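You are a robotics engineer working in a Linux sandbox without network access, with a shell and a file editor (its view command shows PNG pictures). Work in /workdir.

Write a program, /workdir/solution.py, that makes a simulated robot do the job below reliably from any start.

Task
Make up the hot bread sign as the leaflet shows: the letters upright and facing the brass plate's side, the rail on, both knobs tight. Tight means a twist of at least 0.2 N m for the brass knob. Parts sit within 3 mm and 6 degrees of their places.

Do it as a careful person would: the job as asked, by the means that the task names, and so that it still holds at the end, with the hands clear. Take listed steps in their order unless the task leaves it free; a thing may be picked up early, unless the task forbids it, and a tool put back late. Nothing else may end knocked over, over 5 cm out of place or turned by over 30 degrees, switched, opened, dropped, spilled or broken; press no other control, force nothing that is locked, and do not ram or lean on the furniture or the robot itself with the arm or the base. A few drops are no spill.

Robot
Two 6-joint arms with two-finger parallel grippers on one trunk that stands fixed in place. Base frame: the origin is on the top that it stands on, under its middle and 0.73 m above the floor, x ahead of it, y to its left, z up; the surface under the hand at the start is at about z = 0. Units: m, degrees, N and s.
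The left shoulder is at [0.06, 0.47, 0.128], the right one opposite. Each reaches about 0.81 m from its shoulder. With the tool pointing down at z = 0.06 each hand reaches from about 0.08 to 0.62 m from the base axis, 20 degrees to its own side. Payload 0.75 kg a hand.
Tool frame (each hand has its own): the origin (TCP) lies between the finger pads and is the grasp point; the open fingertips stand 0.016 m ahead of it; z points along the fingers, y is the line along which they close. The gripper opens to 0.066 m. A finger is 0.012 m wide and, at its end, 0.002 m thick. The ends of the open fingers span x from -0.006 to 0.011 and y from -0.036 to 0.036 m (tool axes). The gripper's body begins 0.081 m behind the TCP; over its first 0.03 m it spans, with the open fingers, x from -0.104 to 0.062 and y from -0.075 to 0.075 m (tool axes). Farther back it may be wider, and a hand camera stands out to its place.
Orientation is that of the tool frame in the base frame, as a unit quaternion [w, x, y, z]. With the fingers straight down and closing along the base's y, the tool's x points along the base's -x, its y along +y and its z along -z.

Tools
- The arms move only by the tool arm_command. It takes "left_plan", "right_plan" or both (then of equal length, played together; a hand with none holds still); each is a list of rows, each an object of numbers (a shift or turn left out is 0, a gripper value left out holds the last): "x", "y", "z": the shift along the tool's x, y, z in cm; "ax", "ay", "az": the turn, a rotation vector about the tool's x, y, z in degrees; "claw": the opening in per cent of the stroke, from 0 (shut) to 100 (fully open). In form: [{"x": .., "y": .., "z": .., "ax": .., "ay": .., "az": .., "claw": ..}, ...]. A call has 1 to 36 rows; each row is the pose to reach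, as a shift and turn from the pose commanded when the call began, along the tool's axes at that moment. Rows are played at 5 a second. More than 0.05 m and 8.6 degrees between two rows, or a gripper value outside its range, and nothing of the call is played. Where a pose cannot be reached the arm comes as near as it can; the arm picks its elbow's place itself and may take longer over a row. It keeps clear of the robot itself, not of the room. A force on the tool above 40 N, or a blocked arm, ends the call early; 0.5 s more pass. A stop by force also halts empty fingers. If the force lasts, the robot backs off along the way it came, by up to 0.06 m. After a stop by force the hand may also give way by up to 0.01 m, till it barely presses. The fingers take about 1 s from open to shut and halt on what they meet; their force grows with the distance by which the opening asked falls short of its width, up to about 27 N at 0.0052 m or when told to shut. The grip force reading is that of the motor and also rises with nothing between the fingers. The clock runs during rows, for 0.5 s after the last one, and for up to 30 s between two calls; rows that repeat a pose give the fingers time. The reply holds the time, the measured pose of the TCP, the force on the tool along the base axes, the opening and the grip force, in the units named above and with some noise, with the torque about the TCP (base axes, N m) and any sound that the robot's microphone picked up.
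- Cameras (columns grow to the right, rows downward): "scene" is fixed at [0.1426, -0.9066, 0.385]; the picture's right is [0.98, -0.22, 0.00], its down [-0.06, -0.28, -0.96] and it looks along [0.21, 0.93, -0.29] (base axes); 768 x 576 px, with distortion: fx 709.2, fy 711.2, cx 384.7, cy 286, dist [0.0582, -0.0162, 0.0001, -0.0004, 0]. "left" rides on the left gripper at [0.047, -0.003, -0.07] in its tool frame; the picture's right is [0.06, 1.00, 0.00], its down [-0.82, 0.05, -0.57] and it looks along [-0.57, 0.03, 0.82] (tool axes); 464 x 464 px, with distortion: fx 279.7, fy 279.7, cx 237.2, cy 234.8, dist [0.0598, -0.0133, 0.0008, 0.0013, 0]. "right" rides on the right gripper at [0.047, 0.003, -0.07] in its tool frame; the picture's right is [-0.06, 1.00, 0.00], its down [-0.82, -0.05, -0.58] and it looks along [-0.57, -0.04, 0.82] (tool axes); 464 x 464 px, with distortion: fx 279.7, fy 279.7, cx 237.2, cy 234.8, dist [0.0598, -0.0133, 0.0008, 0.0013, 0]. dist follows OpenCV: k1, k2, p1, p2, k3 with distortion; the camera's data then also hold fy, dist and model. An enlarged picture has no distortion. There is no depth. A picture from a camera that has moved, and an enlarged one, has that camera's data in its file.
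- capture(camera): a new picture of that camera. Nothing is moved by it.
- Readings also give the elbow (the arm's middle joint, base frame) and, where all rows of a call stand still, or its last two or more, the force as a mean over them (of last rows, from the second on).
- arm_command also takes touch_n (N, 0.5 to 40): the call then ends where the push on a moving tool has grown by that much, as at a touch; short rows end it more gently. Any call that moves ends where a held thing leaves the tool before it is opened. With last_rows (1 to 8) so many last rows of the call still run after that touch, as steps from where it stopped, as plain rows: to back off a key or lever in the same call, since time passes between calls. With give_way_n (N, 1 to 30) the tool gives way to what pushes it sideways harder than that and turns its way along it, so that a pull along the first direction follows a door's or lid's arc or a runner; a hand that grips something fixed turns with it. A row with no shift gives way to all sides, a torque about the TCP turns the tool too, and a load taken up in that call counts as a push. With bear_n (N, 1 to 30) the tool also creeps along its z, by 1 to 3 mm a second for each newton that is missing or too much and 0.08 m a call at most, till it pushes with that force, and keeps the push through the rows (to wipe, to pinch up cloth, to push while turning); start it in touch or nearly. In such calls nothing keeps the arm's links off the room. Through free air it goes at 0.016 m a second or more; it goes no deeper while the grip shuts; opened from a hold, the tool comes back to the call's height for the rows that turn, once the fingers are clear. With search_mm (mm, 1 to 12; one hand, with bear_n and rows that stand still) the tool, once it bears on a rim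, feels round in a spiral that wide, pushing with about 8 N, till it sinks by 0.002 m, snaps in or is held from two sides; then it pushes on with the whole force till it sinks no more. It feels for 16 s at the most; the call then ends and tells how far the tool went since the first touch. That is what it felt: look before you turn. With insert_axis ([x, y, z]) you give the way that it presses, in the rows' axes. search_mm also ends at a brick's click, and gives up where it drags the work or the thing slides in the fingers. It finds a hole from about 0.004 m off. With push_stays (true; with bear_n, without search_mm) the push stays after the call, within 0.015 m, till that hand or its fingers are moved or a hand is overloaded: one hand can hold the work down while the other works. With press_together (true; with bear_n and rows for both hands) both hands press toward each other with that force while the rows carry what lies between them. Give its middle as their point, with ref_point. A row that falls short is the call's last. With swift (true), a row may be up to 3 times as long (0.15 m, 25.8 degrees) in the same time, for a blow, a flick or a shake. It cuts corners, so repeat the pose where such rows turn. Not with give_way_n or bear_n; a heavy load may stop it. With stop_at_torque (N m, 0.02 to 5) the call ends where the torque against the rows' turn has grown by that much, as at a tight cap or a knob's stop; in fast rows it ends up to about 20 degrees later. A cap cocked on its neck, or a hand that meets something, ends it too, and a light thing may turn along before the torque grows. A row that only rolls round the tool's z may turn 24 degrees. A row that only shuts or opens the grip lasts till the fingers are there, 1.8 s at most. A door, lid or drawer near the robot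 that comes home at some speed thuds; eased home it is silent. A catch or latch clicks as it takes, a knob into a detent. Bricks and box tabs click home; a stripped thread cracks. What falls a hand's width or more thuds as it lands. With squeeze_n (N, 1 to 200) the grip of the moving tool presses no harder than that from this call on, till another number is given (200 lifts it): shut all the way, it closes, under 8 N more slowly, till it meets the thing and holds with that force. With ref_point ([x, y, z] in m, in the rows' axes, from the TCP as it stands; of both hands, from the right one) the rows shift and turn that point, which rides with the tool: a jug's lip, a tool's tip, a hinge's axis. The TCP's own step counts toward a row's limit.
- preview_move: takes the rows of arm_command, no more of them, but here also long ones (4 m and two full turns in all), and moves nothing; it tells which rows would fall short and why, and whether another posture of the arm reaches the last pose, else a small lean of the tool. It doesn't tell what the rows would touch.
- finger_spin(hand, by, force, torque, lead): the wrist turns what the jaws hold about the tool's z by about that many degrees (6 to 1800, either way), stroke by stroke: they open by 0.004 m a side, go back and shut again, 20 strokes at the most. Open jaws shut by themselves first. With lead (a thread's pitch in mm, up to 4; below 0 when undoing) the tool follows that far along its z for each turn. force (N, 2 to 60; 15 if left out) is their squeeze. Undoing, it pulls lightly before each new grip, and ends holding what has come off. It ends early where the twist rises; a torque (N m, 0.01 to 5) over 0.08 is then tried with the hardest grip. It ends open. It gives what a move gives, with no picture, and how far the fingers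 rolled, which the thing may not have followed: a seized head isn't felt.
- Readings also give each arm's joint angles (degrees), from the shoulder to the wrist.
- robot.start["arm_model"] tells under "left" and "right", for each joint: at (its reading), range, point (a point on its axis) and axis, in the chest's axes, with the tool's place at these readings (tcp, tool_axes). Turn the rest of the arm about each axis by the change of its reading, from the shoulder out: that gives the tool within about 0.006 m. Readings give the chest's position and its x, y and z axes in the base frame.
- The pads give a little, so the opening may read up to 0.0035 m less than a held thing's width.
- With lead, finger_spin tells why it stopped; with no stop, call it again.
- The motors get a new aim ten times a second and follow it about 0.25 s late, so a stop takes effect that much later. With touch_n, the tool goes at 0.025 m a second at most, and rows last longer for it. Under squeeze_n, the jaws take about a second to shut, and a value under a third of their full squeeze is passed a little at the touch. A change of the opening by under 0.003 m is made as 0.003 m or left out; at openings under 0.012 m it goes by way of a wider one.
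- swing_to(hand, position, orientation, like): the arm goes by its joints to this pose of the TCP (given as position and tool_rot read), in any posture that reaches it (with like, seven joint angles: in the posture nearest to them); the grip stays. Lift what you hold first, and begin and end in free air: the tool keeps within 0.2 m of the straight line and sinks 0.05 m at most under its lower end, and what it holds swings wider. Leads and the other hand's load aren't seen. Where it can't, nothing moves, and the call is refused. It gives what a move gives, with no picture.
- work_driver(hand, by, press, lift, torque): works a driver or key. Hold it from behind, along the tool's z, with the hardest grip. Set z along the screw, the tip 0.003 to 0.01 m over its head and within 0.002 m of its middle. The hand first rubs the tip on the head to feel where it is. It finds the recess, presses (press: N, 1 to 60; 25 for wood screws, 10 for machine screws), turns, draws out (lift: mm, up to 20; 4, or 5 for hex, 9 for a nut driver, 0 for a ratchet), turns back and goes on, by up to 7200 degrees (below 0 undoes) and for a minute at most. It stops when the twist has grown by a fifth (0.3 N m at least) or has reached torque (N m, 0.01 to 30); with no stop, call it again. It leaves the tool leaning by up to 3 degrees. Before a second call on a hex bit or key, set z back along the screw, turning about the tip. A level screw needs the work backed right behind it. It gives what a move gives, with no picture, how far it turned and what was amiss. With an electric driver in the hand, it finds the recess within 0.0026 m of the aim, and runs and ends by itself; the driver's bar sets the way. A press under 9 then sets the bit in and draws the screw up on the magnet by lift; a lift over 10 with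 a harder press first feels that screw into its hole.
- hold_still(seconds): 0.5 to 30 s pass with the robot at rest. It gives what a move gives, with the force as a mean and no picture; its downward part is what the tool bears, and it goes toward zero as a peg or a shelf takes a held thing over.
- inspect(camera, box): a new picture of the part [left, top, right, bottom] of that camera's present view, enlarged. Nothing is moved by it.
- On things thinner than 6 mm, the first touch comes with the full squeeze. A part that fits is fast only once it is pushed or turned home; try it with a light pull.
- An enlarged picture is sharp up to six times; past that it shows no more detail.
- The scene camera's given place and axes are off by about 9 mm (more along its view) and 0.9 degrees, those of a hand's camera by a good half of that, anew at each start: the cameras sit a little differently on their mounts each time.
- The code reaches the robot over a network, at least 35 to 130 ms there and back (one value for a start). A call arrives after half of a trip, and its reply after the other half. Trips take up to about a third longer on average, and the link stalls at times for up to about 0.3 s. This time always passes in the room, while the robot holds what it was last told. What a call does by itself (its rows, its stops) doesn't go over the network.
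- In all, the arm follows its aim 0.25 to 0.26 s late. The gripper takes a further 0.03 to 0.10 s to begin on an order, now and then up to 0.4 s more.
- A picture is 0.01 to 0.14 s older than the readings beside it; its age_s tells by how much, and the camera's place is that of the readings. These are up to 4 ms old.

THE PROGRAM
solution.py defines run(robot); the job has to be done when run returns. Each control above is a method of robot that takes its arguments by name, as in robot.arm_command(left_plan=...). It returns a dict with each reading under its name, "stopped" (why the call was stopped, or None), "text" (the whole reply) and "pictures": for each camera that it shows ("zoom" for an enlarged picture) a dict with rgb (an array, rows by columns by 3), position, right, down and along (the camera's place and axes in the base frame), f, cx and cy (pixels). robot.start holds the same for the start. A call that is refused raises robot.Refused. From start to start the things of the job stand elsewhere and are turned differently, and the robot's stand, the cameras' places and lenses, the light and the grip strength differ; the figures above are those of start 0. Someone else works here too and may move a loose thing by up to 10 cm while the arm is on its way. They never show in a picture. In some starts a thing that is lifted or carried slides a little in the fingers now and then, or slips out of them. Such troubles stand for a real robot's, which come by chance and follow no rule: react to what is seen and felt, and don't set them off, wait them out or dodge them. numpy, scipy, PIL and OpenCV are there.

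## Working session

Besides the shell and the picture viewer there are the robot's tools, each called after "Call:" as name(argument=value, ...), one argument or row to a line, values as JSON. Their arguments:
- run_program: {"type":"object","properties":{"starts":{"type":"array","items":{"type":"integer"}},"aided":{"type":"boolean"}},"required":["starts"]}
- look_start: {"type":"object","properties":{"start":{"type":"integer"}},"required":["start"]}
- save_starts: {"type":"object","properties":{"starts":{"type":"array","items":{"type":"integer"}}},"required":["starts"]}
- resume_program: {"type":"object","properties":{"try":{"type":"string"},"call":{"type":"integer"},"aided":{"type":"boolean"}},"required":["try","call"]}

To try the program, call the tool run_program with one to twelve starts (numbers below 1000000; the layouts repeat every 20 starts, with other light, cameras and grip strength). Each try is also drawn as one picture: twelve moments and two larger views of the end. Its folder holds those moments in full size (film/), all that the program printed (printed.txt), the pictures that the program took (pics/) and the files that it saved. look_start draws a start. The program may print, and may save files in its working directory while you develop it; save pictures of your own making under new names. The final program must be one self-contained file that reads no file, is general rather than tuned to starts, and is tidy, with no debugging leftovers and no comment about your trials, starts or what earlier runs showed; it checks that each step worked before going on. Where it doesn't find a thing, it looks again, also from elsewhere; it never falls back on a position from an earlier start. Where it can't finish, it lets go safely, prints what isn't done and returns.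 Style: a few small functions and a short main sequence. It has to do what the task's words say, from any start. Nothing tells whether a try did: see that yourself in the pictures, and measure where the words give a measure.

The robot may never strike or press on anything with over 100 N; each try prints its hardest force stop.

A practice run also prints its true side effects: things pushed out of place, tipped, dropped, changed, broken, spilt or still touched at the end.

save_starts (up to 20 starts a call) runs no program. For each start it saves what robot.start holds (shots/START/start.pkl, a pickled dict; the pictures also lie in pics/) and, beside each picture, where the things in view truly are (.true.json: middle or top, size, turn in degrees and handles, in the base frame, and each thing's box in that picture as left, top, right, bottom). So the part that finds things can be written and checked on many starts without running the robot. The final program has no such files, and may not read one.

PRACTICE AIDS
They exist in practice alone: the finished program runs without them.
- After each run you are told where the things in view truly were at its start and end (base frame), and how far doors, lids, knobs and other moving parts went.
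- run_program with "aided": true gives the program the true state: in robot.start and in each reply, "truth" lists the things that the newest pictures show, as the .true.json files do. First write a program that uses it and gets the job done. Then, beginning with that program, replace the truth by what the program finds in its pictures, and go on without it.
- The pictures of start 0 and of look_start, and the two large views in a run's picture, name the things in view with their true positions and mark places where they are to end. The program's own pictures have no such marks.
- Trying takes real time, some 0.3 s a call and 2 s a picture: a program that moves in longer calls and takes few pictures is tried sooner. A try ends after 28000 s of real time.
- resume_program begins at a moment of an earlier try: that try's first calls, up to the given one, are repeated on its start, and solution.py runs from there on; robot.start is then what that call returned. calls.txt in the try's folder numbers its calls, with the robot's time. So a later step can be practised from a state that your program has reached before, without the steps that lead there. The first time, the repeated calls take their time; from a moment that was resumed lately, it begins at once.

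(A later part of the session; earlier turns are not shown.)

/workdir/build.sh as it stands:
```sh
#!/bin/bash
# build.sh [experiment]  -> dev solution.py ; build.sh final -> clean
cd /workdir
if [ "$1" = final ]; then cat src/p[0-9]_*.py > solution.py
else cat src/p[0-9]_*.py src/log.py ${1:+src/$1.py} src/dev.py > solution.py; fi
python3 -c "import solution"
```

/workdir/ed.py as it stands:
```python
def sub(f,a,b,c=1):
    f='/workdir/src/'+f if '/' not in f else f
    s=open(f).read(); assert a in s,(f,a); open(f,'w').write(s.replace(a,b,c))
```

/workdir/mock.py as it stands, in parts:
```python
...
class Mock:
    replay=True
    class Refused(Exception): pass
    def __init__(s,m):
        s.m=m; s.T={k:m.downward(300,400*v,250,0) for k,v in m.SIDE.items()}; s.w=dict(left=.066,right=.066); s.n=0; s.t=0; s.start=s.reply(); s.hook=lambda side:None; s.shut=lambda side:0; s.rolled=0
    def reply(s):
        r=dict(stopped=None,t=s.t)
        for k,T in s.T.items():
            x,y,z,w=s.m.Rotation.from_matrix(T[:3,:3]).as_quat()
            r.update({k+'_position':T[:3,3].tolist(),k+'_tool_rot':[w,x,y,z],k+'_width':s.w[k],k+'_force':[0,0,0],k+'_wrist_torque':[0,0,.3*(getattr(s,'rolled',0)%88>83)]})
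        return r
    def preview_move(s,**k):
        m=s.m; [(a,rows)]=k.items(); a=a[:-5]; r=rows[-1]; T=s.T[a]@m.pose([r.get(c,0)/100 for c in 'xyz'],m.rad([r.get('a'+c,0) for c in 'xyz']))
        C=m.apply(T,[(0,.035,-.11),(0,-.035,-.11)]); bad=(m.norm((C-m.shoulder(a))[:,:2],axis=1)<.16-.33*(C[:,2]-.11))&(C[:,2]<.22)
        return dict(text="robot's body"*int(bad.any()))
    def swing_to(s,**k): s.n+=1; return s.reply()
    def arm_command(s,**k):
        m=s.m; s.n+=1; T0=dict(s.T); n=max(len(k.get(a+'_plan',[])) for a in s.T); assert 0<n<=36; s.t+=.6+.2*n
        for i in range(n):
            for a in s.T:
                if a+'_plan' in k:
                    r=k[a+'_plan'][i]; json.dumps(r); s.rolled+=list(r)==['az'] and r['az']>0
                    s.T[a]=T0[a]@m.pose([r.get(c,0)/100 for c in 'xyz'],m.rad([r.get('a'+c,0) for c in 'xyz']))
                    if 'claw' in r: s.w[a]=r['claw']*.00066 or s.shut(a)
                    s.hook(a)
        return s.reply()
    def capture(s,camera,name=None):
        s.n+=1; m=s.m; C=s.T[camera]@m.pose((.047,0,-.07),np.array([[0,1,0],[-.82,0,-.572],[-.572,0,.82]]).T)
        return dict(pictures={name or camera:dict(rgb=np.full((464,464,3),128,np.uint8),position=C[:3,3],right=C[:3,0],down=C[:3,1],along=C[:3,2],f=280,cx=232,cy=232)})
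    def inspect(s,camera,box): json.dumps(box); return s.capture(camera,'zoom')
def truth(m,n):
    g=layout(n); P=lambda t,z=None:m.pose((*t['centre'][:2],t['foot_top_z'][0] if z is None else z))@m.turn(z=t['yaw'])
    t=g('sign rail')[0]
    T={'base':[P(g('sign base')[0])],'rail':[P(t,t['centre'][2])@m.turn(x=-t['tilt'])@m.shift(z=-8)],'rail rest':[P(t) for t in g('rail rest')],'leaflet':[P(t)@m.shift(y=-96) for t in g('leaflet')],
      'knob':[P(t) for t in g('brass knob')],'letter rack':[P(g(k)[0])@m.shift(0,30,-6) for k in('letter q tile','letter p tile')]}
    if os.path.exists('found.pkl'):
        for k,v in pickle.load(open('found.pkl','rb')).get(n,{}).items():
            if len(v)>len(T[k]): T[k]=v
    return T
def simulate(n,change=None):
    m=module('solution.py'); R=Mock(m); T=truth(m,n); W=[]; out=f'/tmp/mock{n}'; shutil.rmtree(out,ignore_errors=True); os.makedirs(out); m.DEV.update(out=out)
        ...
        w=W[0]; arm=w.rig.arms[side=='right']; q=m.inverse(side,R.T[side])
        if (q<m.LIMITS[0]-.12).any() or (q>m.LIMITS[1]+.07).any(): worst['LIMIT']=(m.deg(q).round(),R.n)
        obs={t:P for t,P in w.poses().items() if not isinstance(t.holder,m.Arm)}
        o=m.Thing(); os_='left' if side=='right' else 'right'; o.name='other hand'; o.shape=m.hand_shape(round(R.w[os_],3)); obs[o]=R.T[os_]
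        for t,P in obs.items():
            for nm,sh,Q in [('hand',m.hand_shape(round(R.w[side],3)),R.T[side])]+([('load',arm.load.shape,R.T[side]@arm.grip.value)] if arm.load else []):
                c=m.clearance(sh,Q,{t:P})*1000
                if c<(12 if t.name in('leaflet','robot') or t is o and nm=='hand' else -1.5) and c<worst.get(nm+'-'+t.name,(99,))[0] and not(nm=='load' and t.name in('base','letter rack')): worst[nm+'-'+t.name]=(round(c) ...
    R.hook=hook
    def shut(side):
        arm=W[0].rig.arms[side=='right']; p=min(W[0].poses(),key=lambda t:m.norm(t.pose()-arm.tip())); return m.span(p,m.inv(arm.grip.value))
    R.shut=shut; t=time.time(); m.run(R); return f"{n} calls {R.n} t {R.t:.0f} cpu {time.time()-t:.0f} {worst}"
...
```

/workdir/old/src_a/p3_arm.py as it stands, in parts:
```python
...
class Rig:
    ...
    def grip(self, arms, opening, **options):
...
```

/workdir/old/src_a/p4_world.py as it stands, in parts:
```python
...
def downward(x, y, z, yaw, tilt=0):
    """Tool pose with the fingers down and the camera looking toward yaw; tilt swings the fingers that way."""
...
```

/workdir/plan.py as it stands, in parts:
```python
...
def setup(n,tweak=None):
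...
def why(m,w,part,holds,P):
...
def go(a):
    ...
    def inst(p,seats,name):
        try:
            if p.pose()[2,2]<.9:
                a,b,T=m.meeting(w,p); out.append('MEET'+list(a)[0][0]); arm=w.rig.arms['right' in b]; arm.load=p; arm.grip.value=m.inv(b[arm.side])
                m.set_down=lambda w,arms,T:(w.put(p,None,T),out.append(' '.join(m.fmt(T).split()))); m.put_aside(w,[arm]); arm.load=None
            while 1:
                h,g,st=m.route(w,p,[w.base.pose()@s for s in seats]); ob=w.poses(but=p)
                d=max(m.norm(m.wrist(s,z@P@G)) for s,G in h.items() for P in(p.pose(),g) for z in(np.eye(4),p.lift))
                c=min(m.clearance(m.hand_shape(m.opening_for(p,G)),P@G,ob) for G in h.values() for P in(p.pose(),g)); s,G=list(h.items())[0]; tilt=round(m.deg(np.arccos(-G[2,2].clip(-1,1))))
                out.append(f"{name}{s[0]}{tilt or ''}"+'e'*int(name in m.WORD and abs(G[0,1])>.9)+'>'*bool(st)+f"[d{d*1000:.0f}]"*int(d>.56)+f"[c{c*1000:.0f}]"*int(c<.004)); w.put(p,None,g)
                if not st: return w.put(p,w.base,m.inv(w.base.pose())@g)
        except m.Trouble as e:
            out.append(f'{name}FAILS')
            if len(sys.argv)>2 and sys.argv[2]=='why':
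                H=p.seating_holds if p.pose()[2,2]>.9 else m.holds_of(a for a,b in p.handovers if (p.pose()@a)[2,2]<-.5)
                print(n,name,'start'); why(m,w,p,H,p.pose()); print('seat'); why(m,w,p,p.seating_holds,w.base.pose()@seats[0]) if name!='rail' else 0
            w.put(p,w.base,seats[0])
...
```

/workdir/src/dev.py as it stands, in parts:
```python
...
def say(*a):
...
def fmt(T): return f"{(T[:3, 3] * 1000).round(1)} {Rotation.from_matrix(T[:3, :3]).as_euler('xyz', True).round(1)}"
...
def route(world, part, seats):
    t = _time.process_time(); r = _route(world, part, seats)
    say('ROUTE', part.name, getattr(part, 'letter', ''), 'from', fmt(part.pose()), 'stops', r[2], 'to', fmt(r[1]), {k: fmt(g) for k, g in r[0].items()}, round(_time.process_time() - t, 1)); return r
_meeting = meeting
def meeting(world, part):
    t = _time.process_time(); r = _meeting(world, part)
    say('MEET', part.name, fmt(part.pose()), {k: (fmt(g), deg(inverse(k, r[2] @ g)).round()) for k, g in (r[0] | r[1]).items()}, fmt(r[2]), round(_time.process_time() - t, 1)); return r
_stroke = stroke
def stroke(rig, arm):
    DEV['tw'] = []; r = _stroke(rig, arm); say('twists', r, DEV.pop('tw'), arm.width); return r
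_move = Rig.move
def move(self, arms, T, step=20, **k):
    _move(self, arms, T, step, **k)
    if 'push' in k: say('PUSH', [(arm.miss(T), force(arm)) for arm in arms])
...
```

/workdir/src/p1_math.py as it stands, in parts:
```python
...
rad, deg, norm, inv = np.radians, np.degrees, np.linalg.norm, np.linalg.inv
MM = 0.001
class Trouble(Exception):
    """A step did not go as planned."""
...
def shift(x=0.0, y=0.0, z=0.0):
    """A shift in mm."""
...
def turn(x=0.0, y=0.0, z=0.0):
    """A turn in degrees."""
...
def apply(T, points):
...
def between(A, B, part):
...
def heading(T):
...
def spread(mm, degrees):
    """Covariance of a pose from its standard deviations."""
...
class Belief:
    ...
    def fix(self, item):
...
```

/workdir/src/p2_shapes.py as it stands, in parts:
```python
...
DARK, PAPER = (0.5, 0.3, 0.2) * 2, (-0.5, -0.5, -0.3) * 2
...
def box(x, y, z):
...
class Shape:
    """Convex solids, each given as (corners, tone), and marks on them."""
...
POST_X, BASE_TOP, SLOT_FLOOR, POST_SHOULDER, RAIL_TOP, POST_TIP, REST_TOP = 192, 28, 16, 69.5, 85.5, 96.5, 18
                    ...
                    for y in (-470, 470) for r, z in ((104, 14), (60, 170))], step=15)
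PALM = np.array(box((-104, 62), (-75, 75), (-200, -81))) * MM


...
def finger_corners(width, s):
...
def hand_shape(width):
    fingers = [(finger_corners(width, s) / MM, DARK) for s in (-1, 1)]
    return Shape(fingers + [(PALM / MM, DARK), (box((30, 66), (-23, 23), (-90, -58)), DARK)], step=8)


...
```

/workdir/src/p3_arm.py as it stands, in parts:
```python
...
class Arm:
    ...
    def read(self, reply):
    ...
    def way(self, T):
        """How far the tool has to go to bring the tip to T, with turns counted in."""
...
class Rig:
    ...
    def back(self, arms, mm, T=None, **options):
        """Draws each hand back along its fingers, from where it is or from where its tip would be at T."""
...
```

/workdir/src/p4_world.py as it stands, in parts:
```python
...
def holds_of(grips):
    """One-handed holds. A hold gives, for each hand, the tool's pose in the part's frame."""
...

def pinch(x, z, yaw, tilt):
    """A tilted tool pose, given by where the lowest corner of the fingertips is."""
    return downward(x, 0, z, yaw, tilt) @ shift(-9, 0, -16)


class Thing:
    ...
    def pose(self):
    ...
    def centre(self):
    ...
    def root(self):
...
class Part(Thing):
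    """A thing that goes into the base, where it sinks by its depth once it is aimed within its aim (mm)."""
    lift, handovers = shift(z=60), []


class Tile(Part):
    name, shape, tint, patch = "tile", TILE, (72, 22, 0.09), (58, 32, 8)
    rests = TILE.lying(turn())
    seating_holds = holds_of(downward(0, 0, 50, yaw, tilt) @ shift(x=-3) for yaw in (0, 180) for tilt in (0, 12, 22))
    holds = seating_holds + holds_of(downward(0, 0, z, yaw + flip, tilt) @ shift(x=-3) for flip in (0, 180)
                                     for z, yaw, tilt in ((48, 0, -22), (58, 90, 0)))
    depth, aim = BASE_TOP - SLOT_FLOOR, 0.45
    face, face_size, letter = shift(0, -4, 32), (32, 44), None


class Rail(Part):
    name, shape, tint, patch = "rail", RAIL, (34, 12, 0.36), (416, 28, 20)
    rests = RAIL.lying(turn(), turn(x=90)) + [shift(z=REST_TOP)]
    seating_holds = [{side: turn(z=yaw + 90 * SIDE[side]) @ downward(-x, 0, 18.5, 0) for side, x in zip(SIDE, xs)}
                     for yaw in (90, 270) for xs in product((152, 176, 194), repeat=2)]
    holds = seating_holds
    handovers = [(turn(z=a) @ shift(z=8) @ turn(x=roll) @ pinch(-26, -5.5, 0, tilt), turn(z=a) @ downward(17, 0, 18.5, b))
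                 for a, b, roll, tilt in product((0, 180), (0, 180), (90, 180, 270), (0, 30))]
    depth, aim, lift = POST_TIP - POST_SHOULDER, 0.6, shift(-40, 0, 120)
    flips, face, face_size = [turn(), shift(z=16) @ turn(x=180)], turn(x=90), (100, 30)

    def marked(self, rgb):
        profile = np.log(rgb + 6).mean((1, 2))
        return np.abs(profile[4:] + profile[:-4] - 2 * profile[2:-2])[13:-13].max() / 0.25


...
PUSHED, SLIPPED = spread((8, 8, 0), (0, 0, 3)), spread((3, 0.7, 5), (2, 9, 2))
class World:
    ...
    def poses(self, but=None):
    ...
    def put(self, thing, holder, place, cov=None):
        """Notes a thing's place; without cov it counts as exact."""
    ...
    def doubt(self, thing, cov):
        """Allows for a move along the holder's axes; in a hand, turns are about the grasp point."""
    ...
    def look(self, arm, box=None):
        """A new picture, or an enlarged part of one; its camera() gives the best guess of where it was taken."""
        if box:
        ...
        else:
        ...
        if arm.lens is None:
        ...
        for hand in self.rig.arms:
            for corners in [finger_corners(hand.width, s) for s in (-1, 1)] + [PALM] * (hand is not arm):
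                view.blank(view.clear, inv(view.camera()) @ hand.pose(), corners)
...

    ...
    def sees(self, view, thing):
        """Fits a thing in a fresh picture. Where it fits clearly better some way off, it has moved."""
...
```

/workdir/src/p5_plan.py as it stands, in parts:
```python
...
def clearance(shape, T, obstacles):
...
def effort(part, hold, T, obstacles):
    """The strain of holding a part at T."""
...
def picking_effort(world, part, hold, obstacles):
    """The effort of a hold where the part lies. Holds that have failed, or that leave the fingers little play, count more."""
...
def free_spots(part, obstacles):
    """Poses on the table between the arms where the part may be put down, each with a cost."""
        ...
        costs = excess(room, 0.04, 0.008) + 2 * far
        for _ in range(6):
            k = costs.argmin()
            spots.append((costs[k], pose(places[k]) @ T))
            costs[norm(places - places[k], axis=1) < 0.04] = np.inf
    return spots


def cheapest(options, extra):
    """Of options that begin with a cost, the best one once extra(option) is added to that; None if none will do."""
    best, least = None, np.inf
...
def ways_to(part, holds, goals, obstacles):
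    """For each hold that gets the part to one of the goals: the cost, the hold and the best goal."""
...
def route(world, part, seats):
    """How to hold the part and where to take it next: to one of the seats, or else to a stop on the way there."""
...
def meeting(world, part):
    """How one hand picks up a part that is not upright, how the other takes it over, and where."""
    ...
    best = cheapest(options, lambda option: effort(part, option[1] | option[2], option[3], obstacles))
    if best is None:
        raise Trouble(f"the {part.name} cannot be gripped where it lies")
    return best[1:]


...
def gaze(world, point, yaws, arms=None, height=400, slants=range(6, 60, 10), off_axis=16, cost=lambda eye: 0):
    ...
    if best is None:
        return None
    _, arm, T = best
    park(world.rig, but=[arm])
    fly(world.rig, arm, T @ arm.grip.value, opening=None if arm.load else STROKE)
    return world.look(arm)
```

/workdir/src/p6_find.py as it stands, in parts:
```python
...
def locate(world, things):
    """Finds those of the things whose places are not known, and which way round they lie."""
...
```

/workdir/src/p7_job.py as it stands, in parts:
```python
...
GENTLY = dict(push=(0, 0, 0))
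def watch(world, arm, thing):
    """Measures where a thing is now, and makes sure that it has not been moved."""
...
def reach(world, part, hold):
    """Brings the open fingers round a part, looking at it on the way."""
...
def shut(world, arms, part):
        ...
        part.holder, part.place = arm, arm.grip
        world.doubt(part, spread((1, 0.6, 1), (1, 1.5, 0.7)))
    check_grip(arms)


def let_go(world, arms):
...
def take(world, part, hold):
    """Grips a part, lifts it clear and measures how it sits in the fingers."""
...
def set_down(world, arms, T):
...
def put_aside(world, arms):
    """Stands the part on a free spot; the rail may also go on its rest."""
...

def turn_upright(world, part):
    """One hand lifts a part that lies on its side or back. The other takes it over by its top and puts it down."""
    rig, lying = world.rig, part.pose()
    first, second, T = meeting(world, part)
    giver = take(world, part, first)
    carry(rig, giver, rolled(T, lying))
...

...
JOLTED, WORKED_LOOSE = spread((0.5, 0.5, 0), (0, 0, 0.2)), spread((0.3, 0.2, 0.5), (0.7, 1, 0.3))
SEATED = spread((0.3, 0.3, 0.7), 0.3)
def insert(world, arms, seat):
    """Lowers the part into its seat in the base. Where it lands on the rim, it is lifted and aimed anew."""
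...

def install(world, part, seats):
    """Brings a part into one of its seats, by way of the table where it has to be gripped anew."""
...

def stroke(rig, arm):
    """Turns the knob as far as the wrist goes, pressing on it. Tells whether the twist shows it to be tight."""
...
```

View /workdir/pics/m.png

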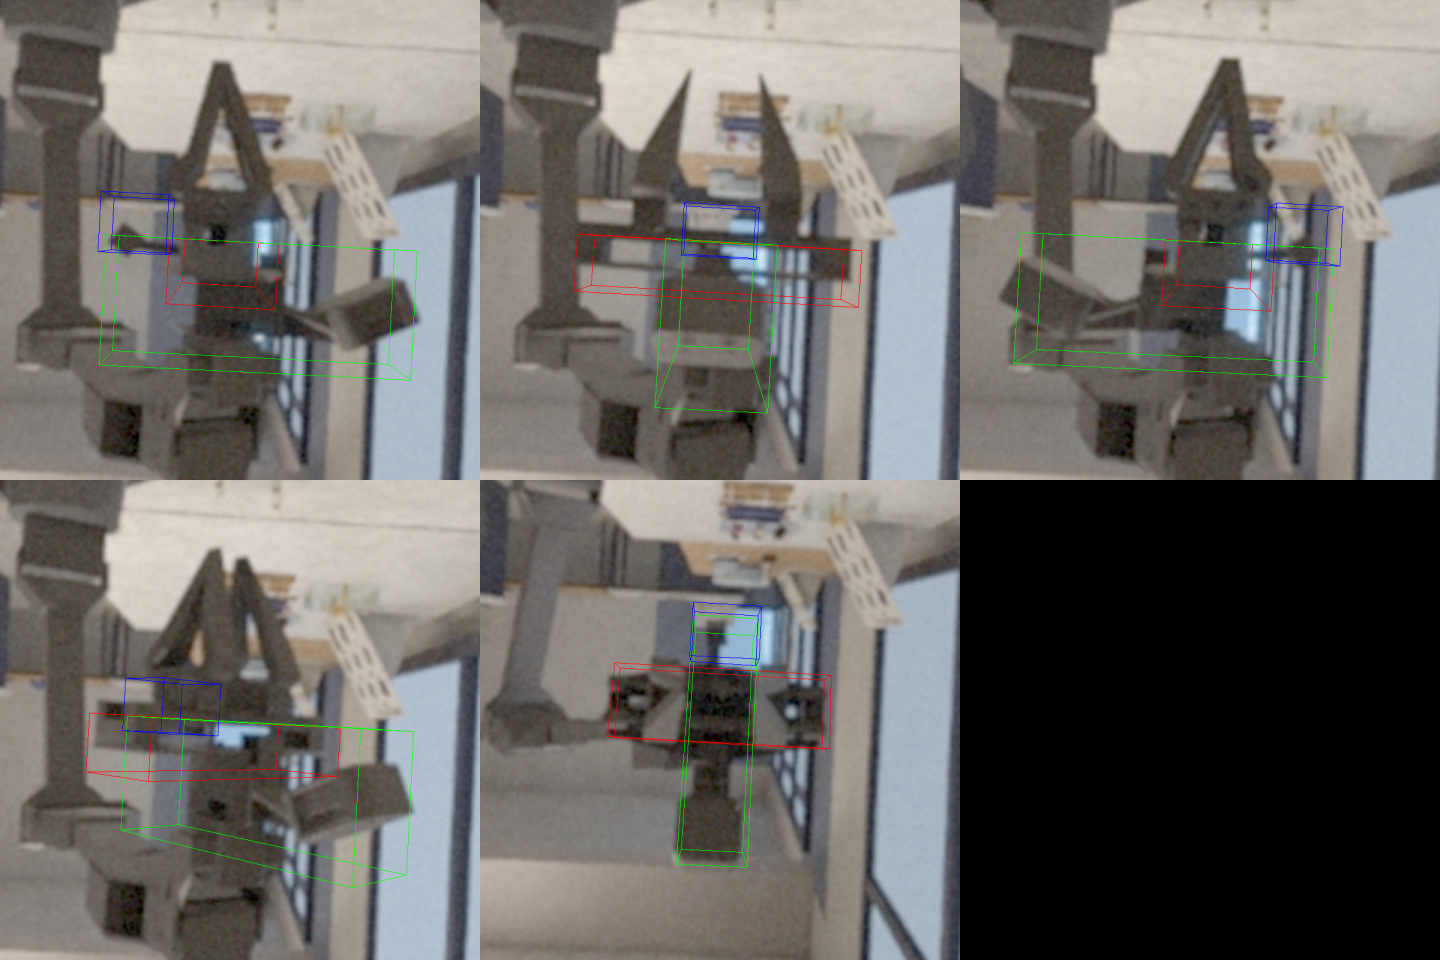

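```bash
cd /workdir && export OMP_NUM_THREADS=1 OPENBLAS_NUM_THREADS=1 && python3 - <<'E'
from ed import sub
sub('p2_shapes.py','''PALM = np.array(box((-104, 62), (-75, 75), (-200, -81))) * MM
''','''PALM_PARTS = [box((-30, 30), (-75, 75), (-112, -75)), box((-35, 35), (-38, 38), (-230, -75)),
              box((-108, 0), (-24, 24), (-142, -93)), box((0, 63), (-12, 12), (-92, -66))]
PALM = np.vstack(PALM_PARTS) * MM
''')
sub('p2_shapes.py','''    fingers = [(finger_corners(width, s) / MM, DARK) for s in (-1, 1)]
    return Shape(fingers + [(PALM / MM, DARK), (box((30, 66), (-23, 23), (-90, -58)), DARK)], step=8)''','''    fingers = [finger_corners(width, s) / MM for s in (-1, 1)]
    return Shape([(corners, DARK) for corners in fingers + PALM_PARTS], step=8)''')
sub('p4_world.py','''            for corners in [finger_corners(hand.width, s) for s in (-1, 1)] + [PALM] * (hand is not arm):''',
'''            palm = [] if hand is arm else [np.multiply(corners, MM) for corners in PALM_PARTS]
            for corners in [finger_corners(hand.width, s) for s in (-1, 1)] + palm:''')
sub('p4_world.py','''def pinch(x, z, yaw, tilt):
    """A tilted tool pose, given by where the lowest corner of the fingertips is."""
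    return downward(x, 0, z, yaw, tilt) @ shift(-9, 0, -16)''','''def pinch(x, z, tilt, lean=0):
    """A tool pose that tilts along the jaws and leans across them, given by the lowest corner of the fingertips."""
    return shift(x, 0, z + 0.3 * abs(lean)) @ turn(x=lean) @ downward(0, 0, 0, 0, tilt) @ shift(-9, 0, -16)''')
sub('p4_world.py','''    handovers = [(turn(z=a) @ shift(z=8) @ turn(x=roll) @ pinch(-26, -5.5, 0, tilt), turn(z=a) @ downward(17, 0, 18.5, b))
                 for a, b, roll, tilt in product((0, 180), (0, 180), (90, 180, 270), (0, 30))]''','''    handovers = [(turn(z=end) @ shift(z=8) @ turn(x=roll) @ pinch(-24, -5.5, tilt, lean),
                  turn(z=end) @ downward(17, 0, 18.5, yaw))
                 for end, yaw, roll, tilt, lean in product((0, 180), (0, 180), (90, 180, 270), (0, 15, 30), (0, -10, 10))]''')
sub('p7_job.py','''        world.doubt(part, spread((1, 0.6, 1), (1, 1.5, 0.7)))''','''        askew = deg(np.arccos(min(np.abs(arm.grip.value[1, :3]).max(), 1)))
        world.doubt(part, spread((1, 0.6, 1), (1 + askew, 1.5, 0.7)))''')
E
./build.sh && python3 plan.py 14,10,2,15,12; python3 mock.py 14 10 7 0 | cut -c1-250; grep MEET /tmp/mock1[04]/dev.txt
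```

```text
14 Pr12> Pl Ãr> Ãl Or22 Ql12 Ur Er Nl> Nr Tl> Tr El> Er railFAILS kr kl25> kl
10 Pr> Pr Ãr Or> Ol Qle>[c3] Ql Ur> Ul El22 Nl Tl Er> El MEETl [420. -90. 0.] [ 0. 0. -90.] raill kr kl
2 Pr Ãr Or Ql Ur12 El Nl Tl Er> El raill kr25> kr kl
15 Pr> Pl Ãr> Ãl Or22 Qle>[c3] Ql Ur Er Nl22 Tl> Tr Ele> Er raill kr kl
12 Pr> Pl Ãr> Ãl Or22 Ql Ur Er Nl22[d566] Tl> Tr El22> Er raill kr kl
Setback: the rail cannot be gripped where it lies
Setback: the rail is nowhere to be seen
Setback: the rail is nowhere to be seen
Setback: the rail is nowhere to be seen
Setback: the rail is nowhere to be seen
Setback: the rail is nowhere to be seen
Setback: the rail is nowhere to be seen
Setback: the rail is nowhere to be seen
Not done: too many setbacks
Setback: the knob does not come tight
Setback: the base is nowhere to be seen
Setback: the base is nowhere to be seen
Setback: the base is nowhere to be seen
Setback: the base is nowhere to be seen
Setback: the base is nowhere to be seen
Setback: the base is nowhere to be seen
Setback: the base is nowhere to be seen
Not done: too many setbacks
14 calls 696 t 1167 cpu 39 {}
10 calls 1026 t 1527 cpu 48 {'hand-robot': (5, 83), 'hand-other hand': (2, 368), 'hand-leaflet': (11, 390), 'load-other hand': (-5, 396), 'load-tile': (-5, 407), 'hand-knob': (-2, 447), 'hand-rail': (-6, 680)}
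7 calls 997 t 1471 cpu 44 {'load-other hand': (-5, 361), 'load-tile': (-5, 375), 'hand-knob': (-2, 417), 'hand-rail': (-6, 648)}
0 calls 981 t 1442 cpu 43 {'load-other hand': (-6, 345), 'load-tile': (-5, 356), 'hand-knob': (-2, 627), 'hand-rail': (-6, 616)}
/tmp/mock10/dev.txt:347 MEET rail [407. 58.7 13. ] [-90. -0. -95.] {'left': ('[-15. -10.5 8. ] [90. 0. 180.]', array([-58., 6., 1., -31., 47., 136.])), 'right': ('[17. 0. 18.5] [180. 0. -0.]', array([61., 1., 8., 29., 44., 47.]))} [250. 0. 230.] [-45. 0. 180.] 0.2
```

```bash
cd /workdir && export OMP_NUM_THREADS=1 OPENBLAS_NUM_THREADS=1 && python3 - <<'E'
from ed import sub
sub('/workdir/mock.py',".3*(getattr(s,'rolled',0)%88>83)",".35*s.tight()")
sub('/workdir/mock.py',"    replay=True\n","    replay=True; tight=lambda s:0\n")
sub('/workdir/mock.py',"    R.hook=hook\n","    R.hook=hook; R.tight=lambda:all(k.place.value[2,3]<.088 for k in W[0].knobs if k.holder is W[0].base) if W else 0\n")
E
python3 plan.py 14 why; python3 - <<'E'
from plan import *
m,w=setup(14); p=w.rail; ob=w.poses(but=p)
a,b,T=m.meeting(w,p); print(a,b,T)
print(sorted([(round(c,1),m.fmt(T)) for c,T in m.free_spots(p,ob) if c<99])[:20])
E
```

```text
14 rail start
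l [-15. 2.8 -5.3] [-10. -0. 180.] d0.592 q[-45. 56. -51. 7. 78. 45.] rail rest -3
l [-19.4 -0. -4.3] [ 0. -15. 180.] d0.580 q[-38. 54. -45. -12. 73. 56.] leaflet -3
l [-19.4 3.1 -7. ] [ -10.3 -14.8 -177.3] d0.554 q[-41. 46. -30. -6. 57. 54.] rail rest -2
l [-24.2 -0. -4.9] [ 0. -30. 180.] d0.547 q[-34. 47. -28. -30. 58. 70.] leaflet -7
l [-24.2 -3.2 -7.6] [ 11.5 -29.5 174.3] d0.575 q[-32. 54. -42. -32. 72. 65.] leaflet -20
l [-24.2 3.2 -7.6] [ -11.5 -29.5 -174.3] d0.519 q[-36. 41. -17. -28. 44. 74.] rail rest -1
r [24.2 -0. -4.9] [ 0. -30. -0.] d0.597 q[ 41. 63. -59. 24. 67. -54.] leaflet -10
r [24.2 3.2 -7.6] [ 11.5 -29.5 -5.7] d0.573 q[ 43. 53. -41. 19. 51. -57.] rail rest 2
seat
14 Pr12> Pl Ãr> Ãl Or22 Ql12 Ur Er Nl> Nr Tl> Tr El> Er railFAILS kr kl25> klTraceback (most recent call last):
  File "<stdin>", line 3, in <module>
  File "/workdir/solution.py", line 1588, in meeting
    t = _time.process_time(); r = _meeting(world, part)
                                  ~~~~~~~~^^^^^^^^^^^^^
  File "/workdir/solution.py", line 984, in meeting
    raise Trouble(f"the {part.name} cannot be gripped where it lies")
sol.Trouble: the rail cannot be gripped where it lies
```

```bash
cd /workdir && export OMP_NUM_THREADS=1 OPENBLAS_NUM_THREADS=1 && python3 - <<'E'
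from ed import sub
sub('p4_world.py','''    handovers = [(turn(z=end) @ shift(z=8) @ turn(x=roll) @ pinch(-24, -5.5, tilt, lean),
                  turn(z=end) @ downward(17, 0, 18.5, yaw))
                 for end, yaw, roll, tilt, lean in product((0, 180), (0, 180), (90, 180, 270), (0, 15, 30), (0, -10, 10))]''','''    handovers = [(turn(z=end) @ shift(z=8) @ turn(x=roll) @ pinch(x, -5.5, tilt, lean),
                  turn(z=end) @ downward(x + 42, 0, 18.5, yaw))
                 for end, yaw, roll in product((0, 180), (0, 180), (90, 180, 270))
                 for x, tilt, lean in product((-24, -46), (0, 15, 30), (0, -9, 9))]''')
E
./build.sh; python3 - <<'E'
from plan import *
m,w=setup(14); p=w.rail; ob=w.poses(but=p)
why(m,w,p,m.holds_of(a for a,b in p.handovers if (p.pose()@a)[2,2]<-.5),p.pose())
a,b,T=m.meeting(w,p); print({k:m.fmt(g) for k,g in (a|b).items()},m.fmt(T))
print(go((14,None)))
E
grep -E "FOUND|sees rail" runs/017_start74/dev.txt | cut -c1-150; ls runs/017_start74/f*.jpg | tr '\n' ' ' | sed 's/runs.017_start74.//g'
```

```text
l [-15. 2.5 -5. ] [ -9. 0. 180.] d0.595 q[-45. 57. -53. 6. 79. 46.] rail rest -3
l [-19.4 -0. -4.3] [ 0. -15. 180.] d0.580 q[-38. 54. -45. -12. 73. 56.] leaflet -3
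l [-19.4 2.8 -6.8] [ -9.3 -14.8 -177.6] d0.557 q[-40. 46. -31. -7. 59. 55.] rail rest -2
l [-24.2 -0. -4.9] [ 0. -30. 180.] d0.547 q[-34. 47. -28. -30. 58. 70.] leaflet -7
l [-24.2 -2.9 -7.3] [ 10.4 -29.6 174.8] d0.572 q[-32. 53. -40. -32. 71. 65.] leaflet -18
l [-24.2 2.9 -7.3] [ -10.4 -29.6 -174.8] d0.522 q[-36. 41. -18. -28. 45. 74.] rail rest -1
l [-37. 2.5 -5. ] [ -9. 0. 180.] d0.580 q[-43. 52. -43. 6. 74. 47.] rail rest 4
l [-41.4 -0. -4.3] [ 0. -15. 180.] d0.567 q[-36. 50. -37. -13. 69. 58.] leaflet -2
l [-41.4 -2.8 -6.8] [ 9.3 -14.8 177.6] d0.594 q[-35. 59. -56. -17. 86. 56.] leaflet -16
l [-41.4 2.8 -6.8] [ -9.3 -14.8 -177.6] d0.543 q[-39. 43. -25. -8. 56. 57.] rail rest 5
l [-46.2 -0. -4.9] [ 0. -30. 180.] d0.535 q[-32. 44. -23. -31. 57. 74.] leaflet -2
l [-46.2 -2.9 -7.3] [ 10.4 -29.6 174.8] d0.561 q[-30. 50. -34. -32. 69. 69.] leaflet -15
l [-46.2 2.9 -7.3] [ -10.4 -29.6 -174.8] d0.510 q[-34. 39. -13. -30. 44. 78.] leaflet 7
r [24.2 -0. -4.9] [ 0. -30. -0.] d0.597 q[ 41. 63. -59. 24. 67. -54.] leaflet -10
r [24.2 2.9 -7.3] [ 10.4 -29.6 -5.2] d0.575 q[ 43. 54. -42. 20. 52. -57.] rail rest 3
r [41.4 2.8 -6.8] [ 9.3 -14.8 -2.4] d0.600 q[ 45. 61. -59. 4. 71. -45.] rail rest 4
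r [46.2 -0. -4.9] [ 0. -30. -0.] d0.582 q[ 39. 56. -47. 25. 62. -58.] leaflet -10
r [46.2 2.9 -7.3] [ 10.4 -29.6 -5.2] d0.560 q[ 41. 50. -34. 22. 49. -60.] rail rest 2
{'left': '[-46.2   2.9  -7.3] [ -10.4  -29.6 -174.8]', 'right': '[-4.   0.  18.5] [180.   0. 180.]'} [250.   0. 230.] [90.  0.  0.]
14 Pr12> Pl Ãr> Ãl Or22 Ql12 Ur Er Nl> Nr Tl> Tr El> Er MEETl [195. 0. 0.] [ 0. 0. 90.] raill kr kl25> kl
52 FOUND base [302.3 -24.1 -0.1] [0. -0. -90.3]
52 FOUND rail [520.3 44.3 -0. ] [0. 0. 89.1]
52 FOUND rail rest [443.9 -55.3 -0. ] [0. -0. 89.6]
52 FOUND leaflet [529.3 -81.7 0.1] [-0. -0. -91.1]
52 FOUND letter rack [318.1 320.5 -0. ] [0. -0. -55.1]
52 FOUND letter rack [267.2 -412.3 0. ] [-0. 0. -85.8]
52 FOUND knob [374.6 -111.3 -0. ] [0. -0. 1.1]
52 FOUND knob [585.5 262.1 -0. ] [0. -0. 4.9]
61 l sees rail 0.95/260 d[-0.9 1. -0.1] [0. 0. -0.1] -> [519.5 43.7 -0. ] [0. 0. 89.]
f005.jpg f008.jpg f011.jpg f013.jpg f015.jpg f018.jpg f020.jpg f022.jpg f025.jpg f027.jpg f029.jpg f032.jpg f035.jpg f037.jpg f041.jpg f043.jpg f046.jpg f048.jpg f050.jpg f052.jpg f054.jpg f057.jpg f061.jpg f064.jpg f068.jpg 
```

```bash
cd /workdir && grep -E "recognise (leaflet|rail).* 2 True" runs/017_start74/dev.txt runs/017_start94/dev.txt | cut -c1-200; grep FOUND runs/017_start94/dev.txt | head -4;  python3 mont.py 2 0.7 runs/017_start74/f061.jpg runs/017_start74/f027.jpg
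```

```text
runs/017_start74/dev.txt:27 recognise rail 2 True 0.93/212 0.96/235 0.94/211 0.65/224 0.92/204 0.85/226 [519.6 45.4 -0. ] [0. 0. 89.1]
runs/017_start74/dev.txt:29 recognise rail rest 2 True 0.87/166 0.90/164 [445. -54.8 -0. ] [0. -0. 89.7]
runs/017_start74/dev.txt:48 recognise leaflet 2 True 0.45/39 0.33/37 0.73/310 0.79/302 [529.6 -81.5 0.1] [-0. -0. -91.1]
runs/017_start94/dev.txt:27 recognise rail 2 True 0.93/220 0.90/260 0.92/219 0.63/260 0.93/211 0.76/260 [521.4 46. -0. ] [0. 0. 89.1]
runs/017_start94/dev.txt:29 recognise rail rest 2 True 0.86/166 0.91/164 [447.5 -54.6 -0. ] [0. -0. 89.7]
80 FOUND base [304.3 -24.3 -0. ] [-0. -0. -90.2]
80 FOUND rail [521.4 44.8 0. ] [0. 0. 89.1]
80 FOUND rail rest [446.5 -55.3 -0. ] [0. -0. 89.6]
80 FOUND leaflet None
```

View /workdir/pics/m.png

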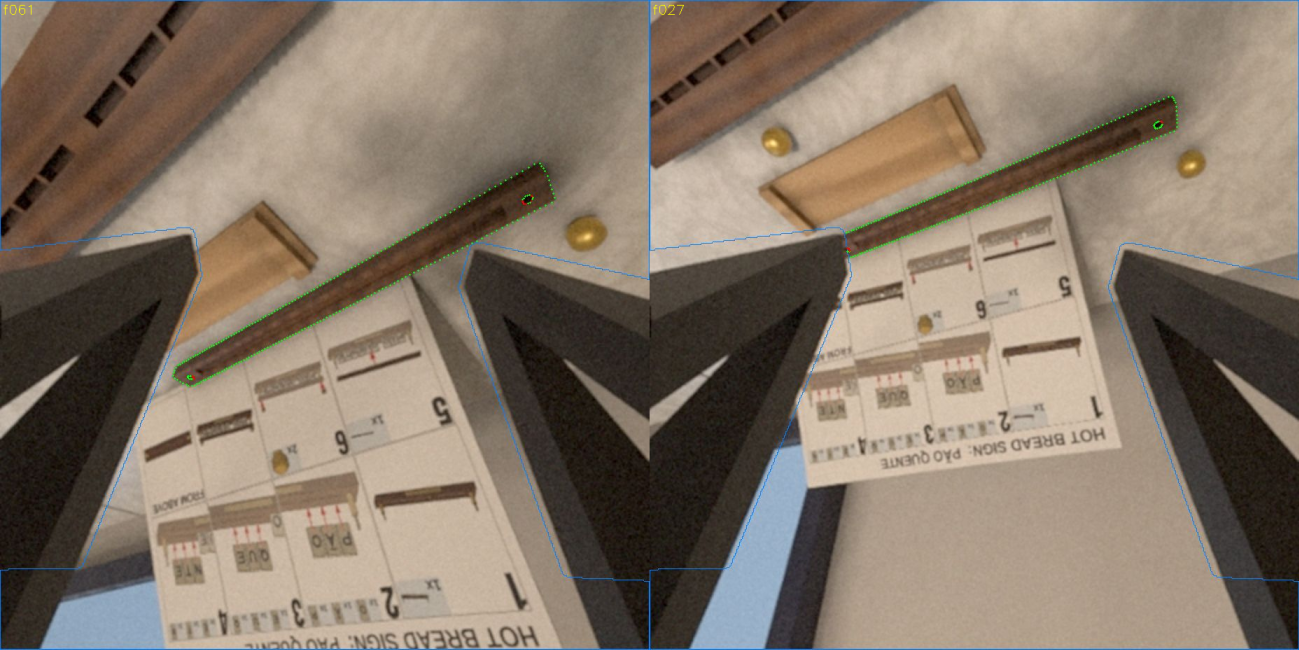

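```bash
cd /workdir && export OMP_NUM_THREADS=1 OPENBLAS_NUM_THREADS=1 && grep -c "FOUND leaflet None" runs/018_*/dev.txt | tr '\n' ' ' | sed 's/runs.018_start//g;s/.dev.txt//g'; python3 - <<'E'
from ed import sub
import re
sub('p4_world.py','''def pinch(x, z, tilt, lean=0):
    """A tool pose that tilts along the jaws and leans across them, given by the lowest corner of the fingertips."""
    return shift(x, 0, z + 0.3 * abs(lean)) @ turn(x=lean) @ downward(0, 0, 0, 0, tilt) @ shift(-9, 0, -16)''','''def rail_grips(xs, rolls=(0, 90, 180, 270), ends=(0, 180)):
    """Grips from these sides of the rail, straight or tilted, with the lowest corner of the fingertips at x."""
    return [turn(z=end) @ shift(z=8) @ turn(x=roll) @ downward(x, 0, -5.5, 0, tilt) @ shift(-9, 0, -16)
            for x, roll, end, tilt in product(xs, rolls, ends, (0, 30))]''')
s=open('src/p4_world.py').read()
a=s.index('    holds = seating_holds\n'); b=s.index('    depth, aim, lift = POST_TIP')
s=s[:a]+'''    holds = seating_holds + holds_of(rail_grips([-4], [0]))
    dragging_holds = holds_of(rail_grips([-190, -140, 140, 190]))
    handovers = [(grip, turn(z=end) @ downward(18, 0, 18.5, yaw)) for end, yaw in product((0, 180), repeat=2)
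                 for grip in rail_grips([-24], (90, 180, 270), [end])]
'''+s[b:]
s=s.replace('lift, handovers = shift(z=60), []','lift, handovers, dragging_holds = shift(z=60), [], []')
open('src/p4_world.py','w').write(s)
sub('p7_job.py','''        askew = deg(np.arccos(min(np.abs(arm.grip.value[1, :3]).max(), 1)))
        world.doubt(part, spread((1, 0.6, 1), (1 + askew, 1.5, 0.7)))''','''        world.doubt(part, spread((1, 0.6, 1), (1, 1.5, 0.7)))''')
sub('p5_plan.py','''    raise Trouble(f"the {part.name} cannot be gripped where it lies")


def meeting''','''    return None


def meeting''')
sub('p5_plan.py','''    if best is None:
        raise Trouble(f"the {part.name} cannot be gripped where it lies")
    return best[1:]
''','''    return best and best[1:]


def slide(world, part):
    """How to hold a part that is hemmed in, and where to slide it along the table so that it can be lifted."""
    obstacles, start, goals = world.poses(but=part), part.pose(), []
    least = min(clearance(part.shape, start, obstacles), 0.008) - 0.002
    holds = part.holds + holds_of(first for first, _ in part.handovers)
    for along, across in product(range(-180, 181, 60), (-60, -15, 0, 15, 60)):
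        T = pose(apply(turn(z=heading(start)), (along * MM, across * MM, 0))) @ start
        gaps = [clearance(part.shape, between(start, T, k / 6), obstacles) for k in range(1, 7)]
        if min(gaps) > least and part.centre()[2] < 0.02:
            goals.append((min(effort(part, hold, T, obstacles) for hold in holds) - 20 * np.mean(gaps), T))
    ways = ways_to(part, part.dragging_holds, goals, obstacles)
    best = cheapest(ways, lambda way: picking_effort(world, part, way[1], obstacles))
    return best and best[1:]
''')
sub('p7_job.py','''def turn_upright(world, part):''','''def drag(world, part, hold, T):
    arms = reach(world, part, hold)
    shut(world, arms, part)
    world.rig.move(arms, shift(z=1) @ T, 6, **GENTLY)
    let_go(world, arms)
    world.put(part, None, T, PUSHED)
    world.rig.back(arms, 60)
    world.sees(world.look(arms[0]), part)


def turn_upright(world, part, first, second, T):''')
sub('p7_job.py','''    first, second, T = meeting(world, part)
''','')
s=open('src/p7_job.py').read()
a=s.index('def install('); b=s.index('def stroke(')
s=s[:a]+'''def bring(world, part, hold, goal, stops):
    """Takes a part to a stop on the table, or into the base, where it is then checked."""
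    seat = inv(world.base.pose()) @ goal
    arms = take(world, part, hold)
    if stops:
        set_down(world, arms, goal)
        return
    insert(world, arms, seat)
    let_go(world, arms)
    world.put(part, world.base, seat, SEATED)
    world.doubt(world.base, JOLTED)
    world.rig.back(arms, 40)
    for arm in arms:
        watch(world, arm, part)


def install(world, part, seats):
    """Brings a part into one of its seats, after freeing it, righting it and gripping it anew as need be."""
    for _ in range(6):
        if part.holder is world.base:
            return world.belief.fix(part.place)
        locate(world, [world.base, part.root()])
        if plan := meeting(world, part):
            turn_upright(world, part, *plan)
        elif plan := route(world, part, [world.base.pose() @ seat for seat in seats]):
            bring(world, part, *plan)
        elif plan := slide(world, part):
            drag(world, part, *plan)
        else:
            break
    raise Trouble(f"the {part.name} cannot be gripped where it lies")


'''+s[b:]
open('src/p7_job.py','w').write(s)
sub('dev.py',"    say('ROUTE'","    if r: say('ROUTE'")
sub('dev.py',"for k, g in r[0].items()}, round(_time.process_time() - t, 1)); return r","for k, g in r[0].items()}, round(_time.process_time() - t, 1))\n    return r")
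sub('dev.py',"    say('MEET'","    if r: say('MEET'")
sub('dev.py',"fmt(r[2]), round(_time.process_time() - t, 1)); return r","""fmt(r[2]), round(_time.process_time() - t, 1))
    return r
_slide = slide
def slide(world, part):
    r = _slide(world, part)
    if r: say('SLIDE', part.name, fmt(part.pose()), {k: fmt(g) for k, g in r[0].items()}, fmt(r[1]))
    return r""")
sub('/workdir/mock.py',"    return T\n","    if n==14: T['rail']=[m.shift(11)@T['rail'][0]]\n    return T\n")
s=open('plan.py').read()
a=s.index('            if p.pose()[2,2]<.9:'); b=s.index('                d=max(')
s=s[:a]+'''            for _ in range(6):
                if r:=m.meeting(w,p):
                    a,b,T=r; out.append('MEET'+list(a)[0][0]); arm=w.rig.arms['right' in b]; arm.load=p; arm.grip.value=m.inv(b[arm.side])
                    m.set_down=lambda w,arms,T:(w.put(p,None,T),out.append(' '.join(m.fmt(T).split()))); m.put_aside(w,[arm]); arm.load=None; continue
                if not(r:=m.route(w,p,[w.base.pose()@s for s in seats])):
                    if not(r:=m.slide(w,p)): raise m.Trouble
                    out.append('SLIDE'+list(r[0])[0][0]+' '.join(m.fmt(r[1]).split())); w.put(p,None,r[1]); continue
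                h,g,st=r; ob=w.poses(but=p)
'''+s[b:]
open('plan.py','w').write(s)
E
./build.sh; time python3 plan.py 14,10,19,12; python3 mock.py 14 15 | cut -c1-250; grep -E "MEET|SLIDE|ROUTE rail" /tmp/mock14/dev.txt
```

```text
100:0 101:0 102:0 103:0 104:0 105:0 106:0 107:0 108:0 109:0 111:0 112:0 14 Pr12> Pl Ãr> Ãl Or22 Ql12 Ur Er Nl> Nr Tl> Tr El> Er SLIDEl[508.1 224.2 16. ] [-180. 0. -91.] MEETl [150. -45. 0.] [ 0. 0. 90.] raill kr kl25> kl
10 Pr> Pr Ãr Or> Ol Qle>[c3] Ql Ur> Ul El22 Nl Tl Er> El MEETl [420. -90. 0.] [ 0. 0. -90.] raill kr kl
19 Pr> Pl Ãr> Ãl Or22 Ql Ur Er Nl22 Tl> Tr El> Er raill kr kl
12 Pr> Pl Ãr> Ãl Or22 Ql Ur Er Nl22[d566] Tl> Tr El22> Er raill kr kl
14 calls 690 t 916 cpu 43 {'load-leaflet': (0, 361), 'hand-other hand': (-20, 401), 'load-other hand': (-5, 413), 'load-tile': (-5, 424), 'hand-knob': (-2, 465), 'hand-rail': (-4, 677)}
15 calls 627 t 806 cpu 30 {'load-other hand': (-6, 370), 'load-tile': (-5, 381), 'hand-knob': (-2, 421), 'hand-rail': (-3, 504)}
352 SLIDE rail [520. 44. 16.] [-180. 0. -91.] {'left': '[-181. -0. -2.5] [0. 0. 180.]'} [508.1 224.2 16. ] [-180. 0. -91.]
364 MEET rail [508.1 224.2 16. ] [-180. 0. -91.] {'left': ('[-15. -0. -2.5] [0. 0. 180.]', array([-51., 9., 29., -127., 52., 51.])), 'right': ('[18. 0. 18.5] [180. 0. 180.]', array([45., 11., 26., 122., 55., -47.]))} [290. 0. 230.] [90. 0. 0.] 0.1
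398 ROUTE rail from [150. -45. 0.] [0. 0. 90.] stops 0 to [293. -24. 70.] [0. 0. 90.] {'left': '[152. -0. 18.5] [180. 0. -0.]', 'right': '[-152. 0. 18.5] [180. 0. 180.]'} 0.0
real	0m12.247s
user	0m22.122s
sys	0m0.216s
```

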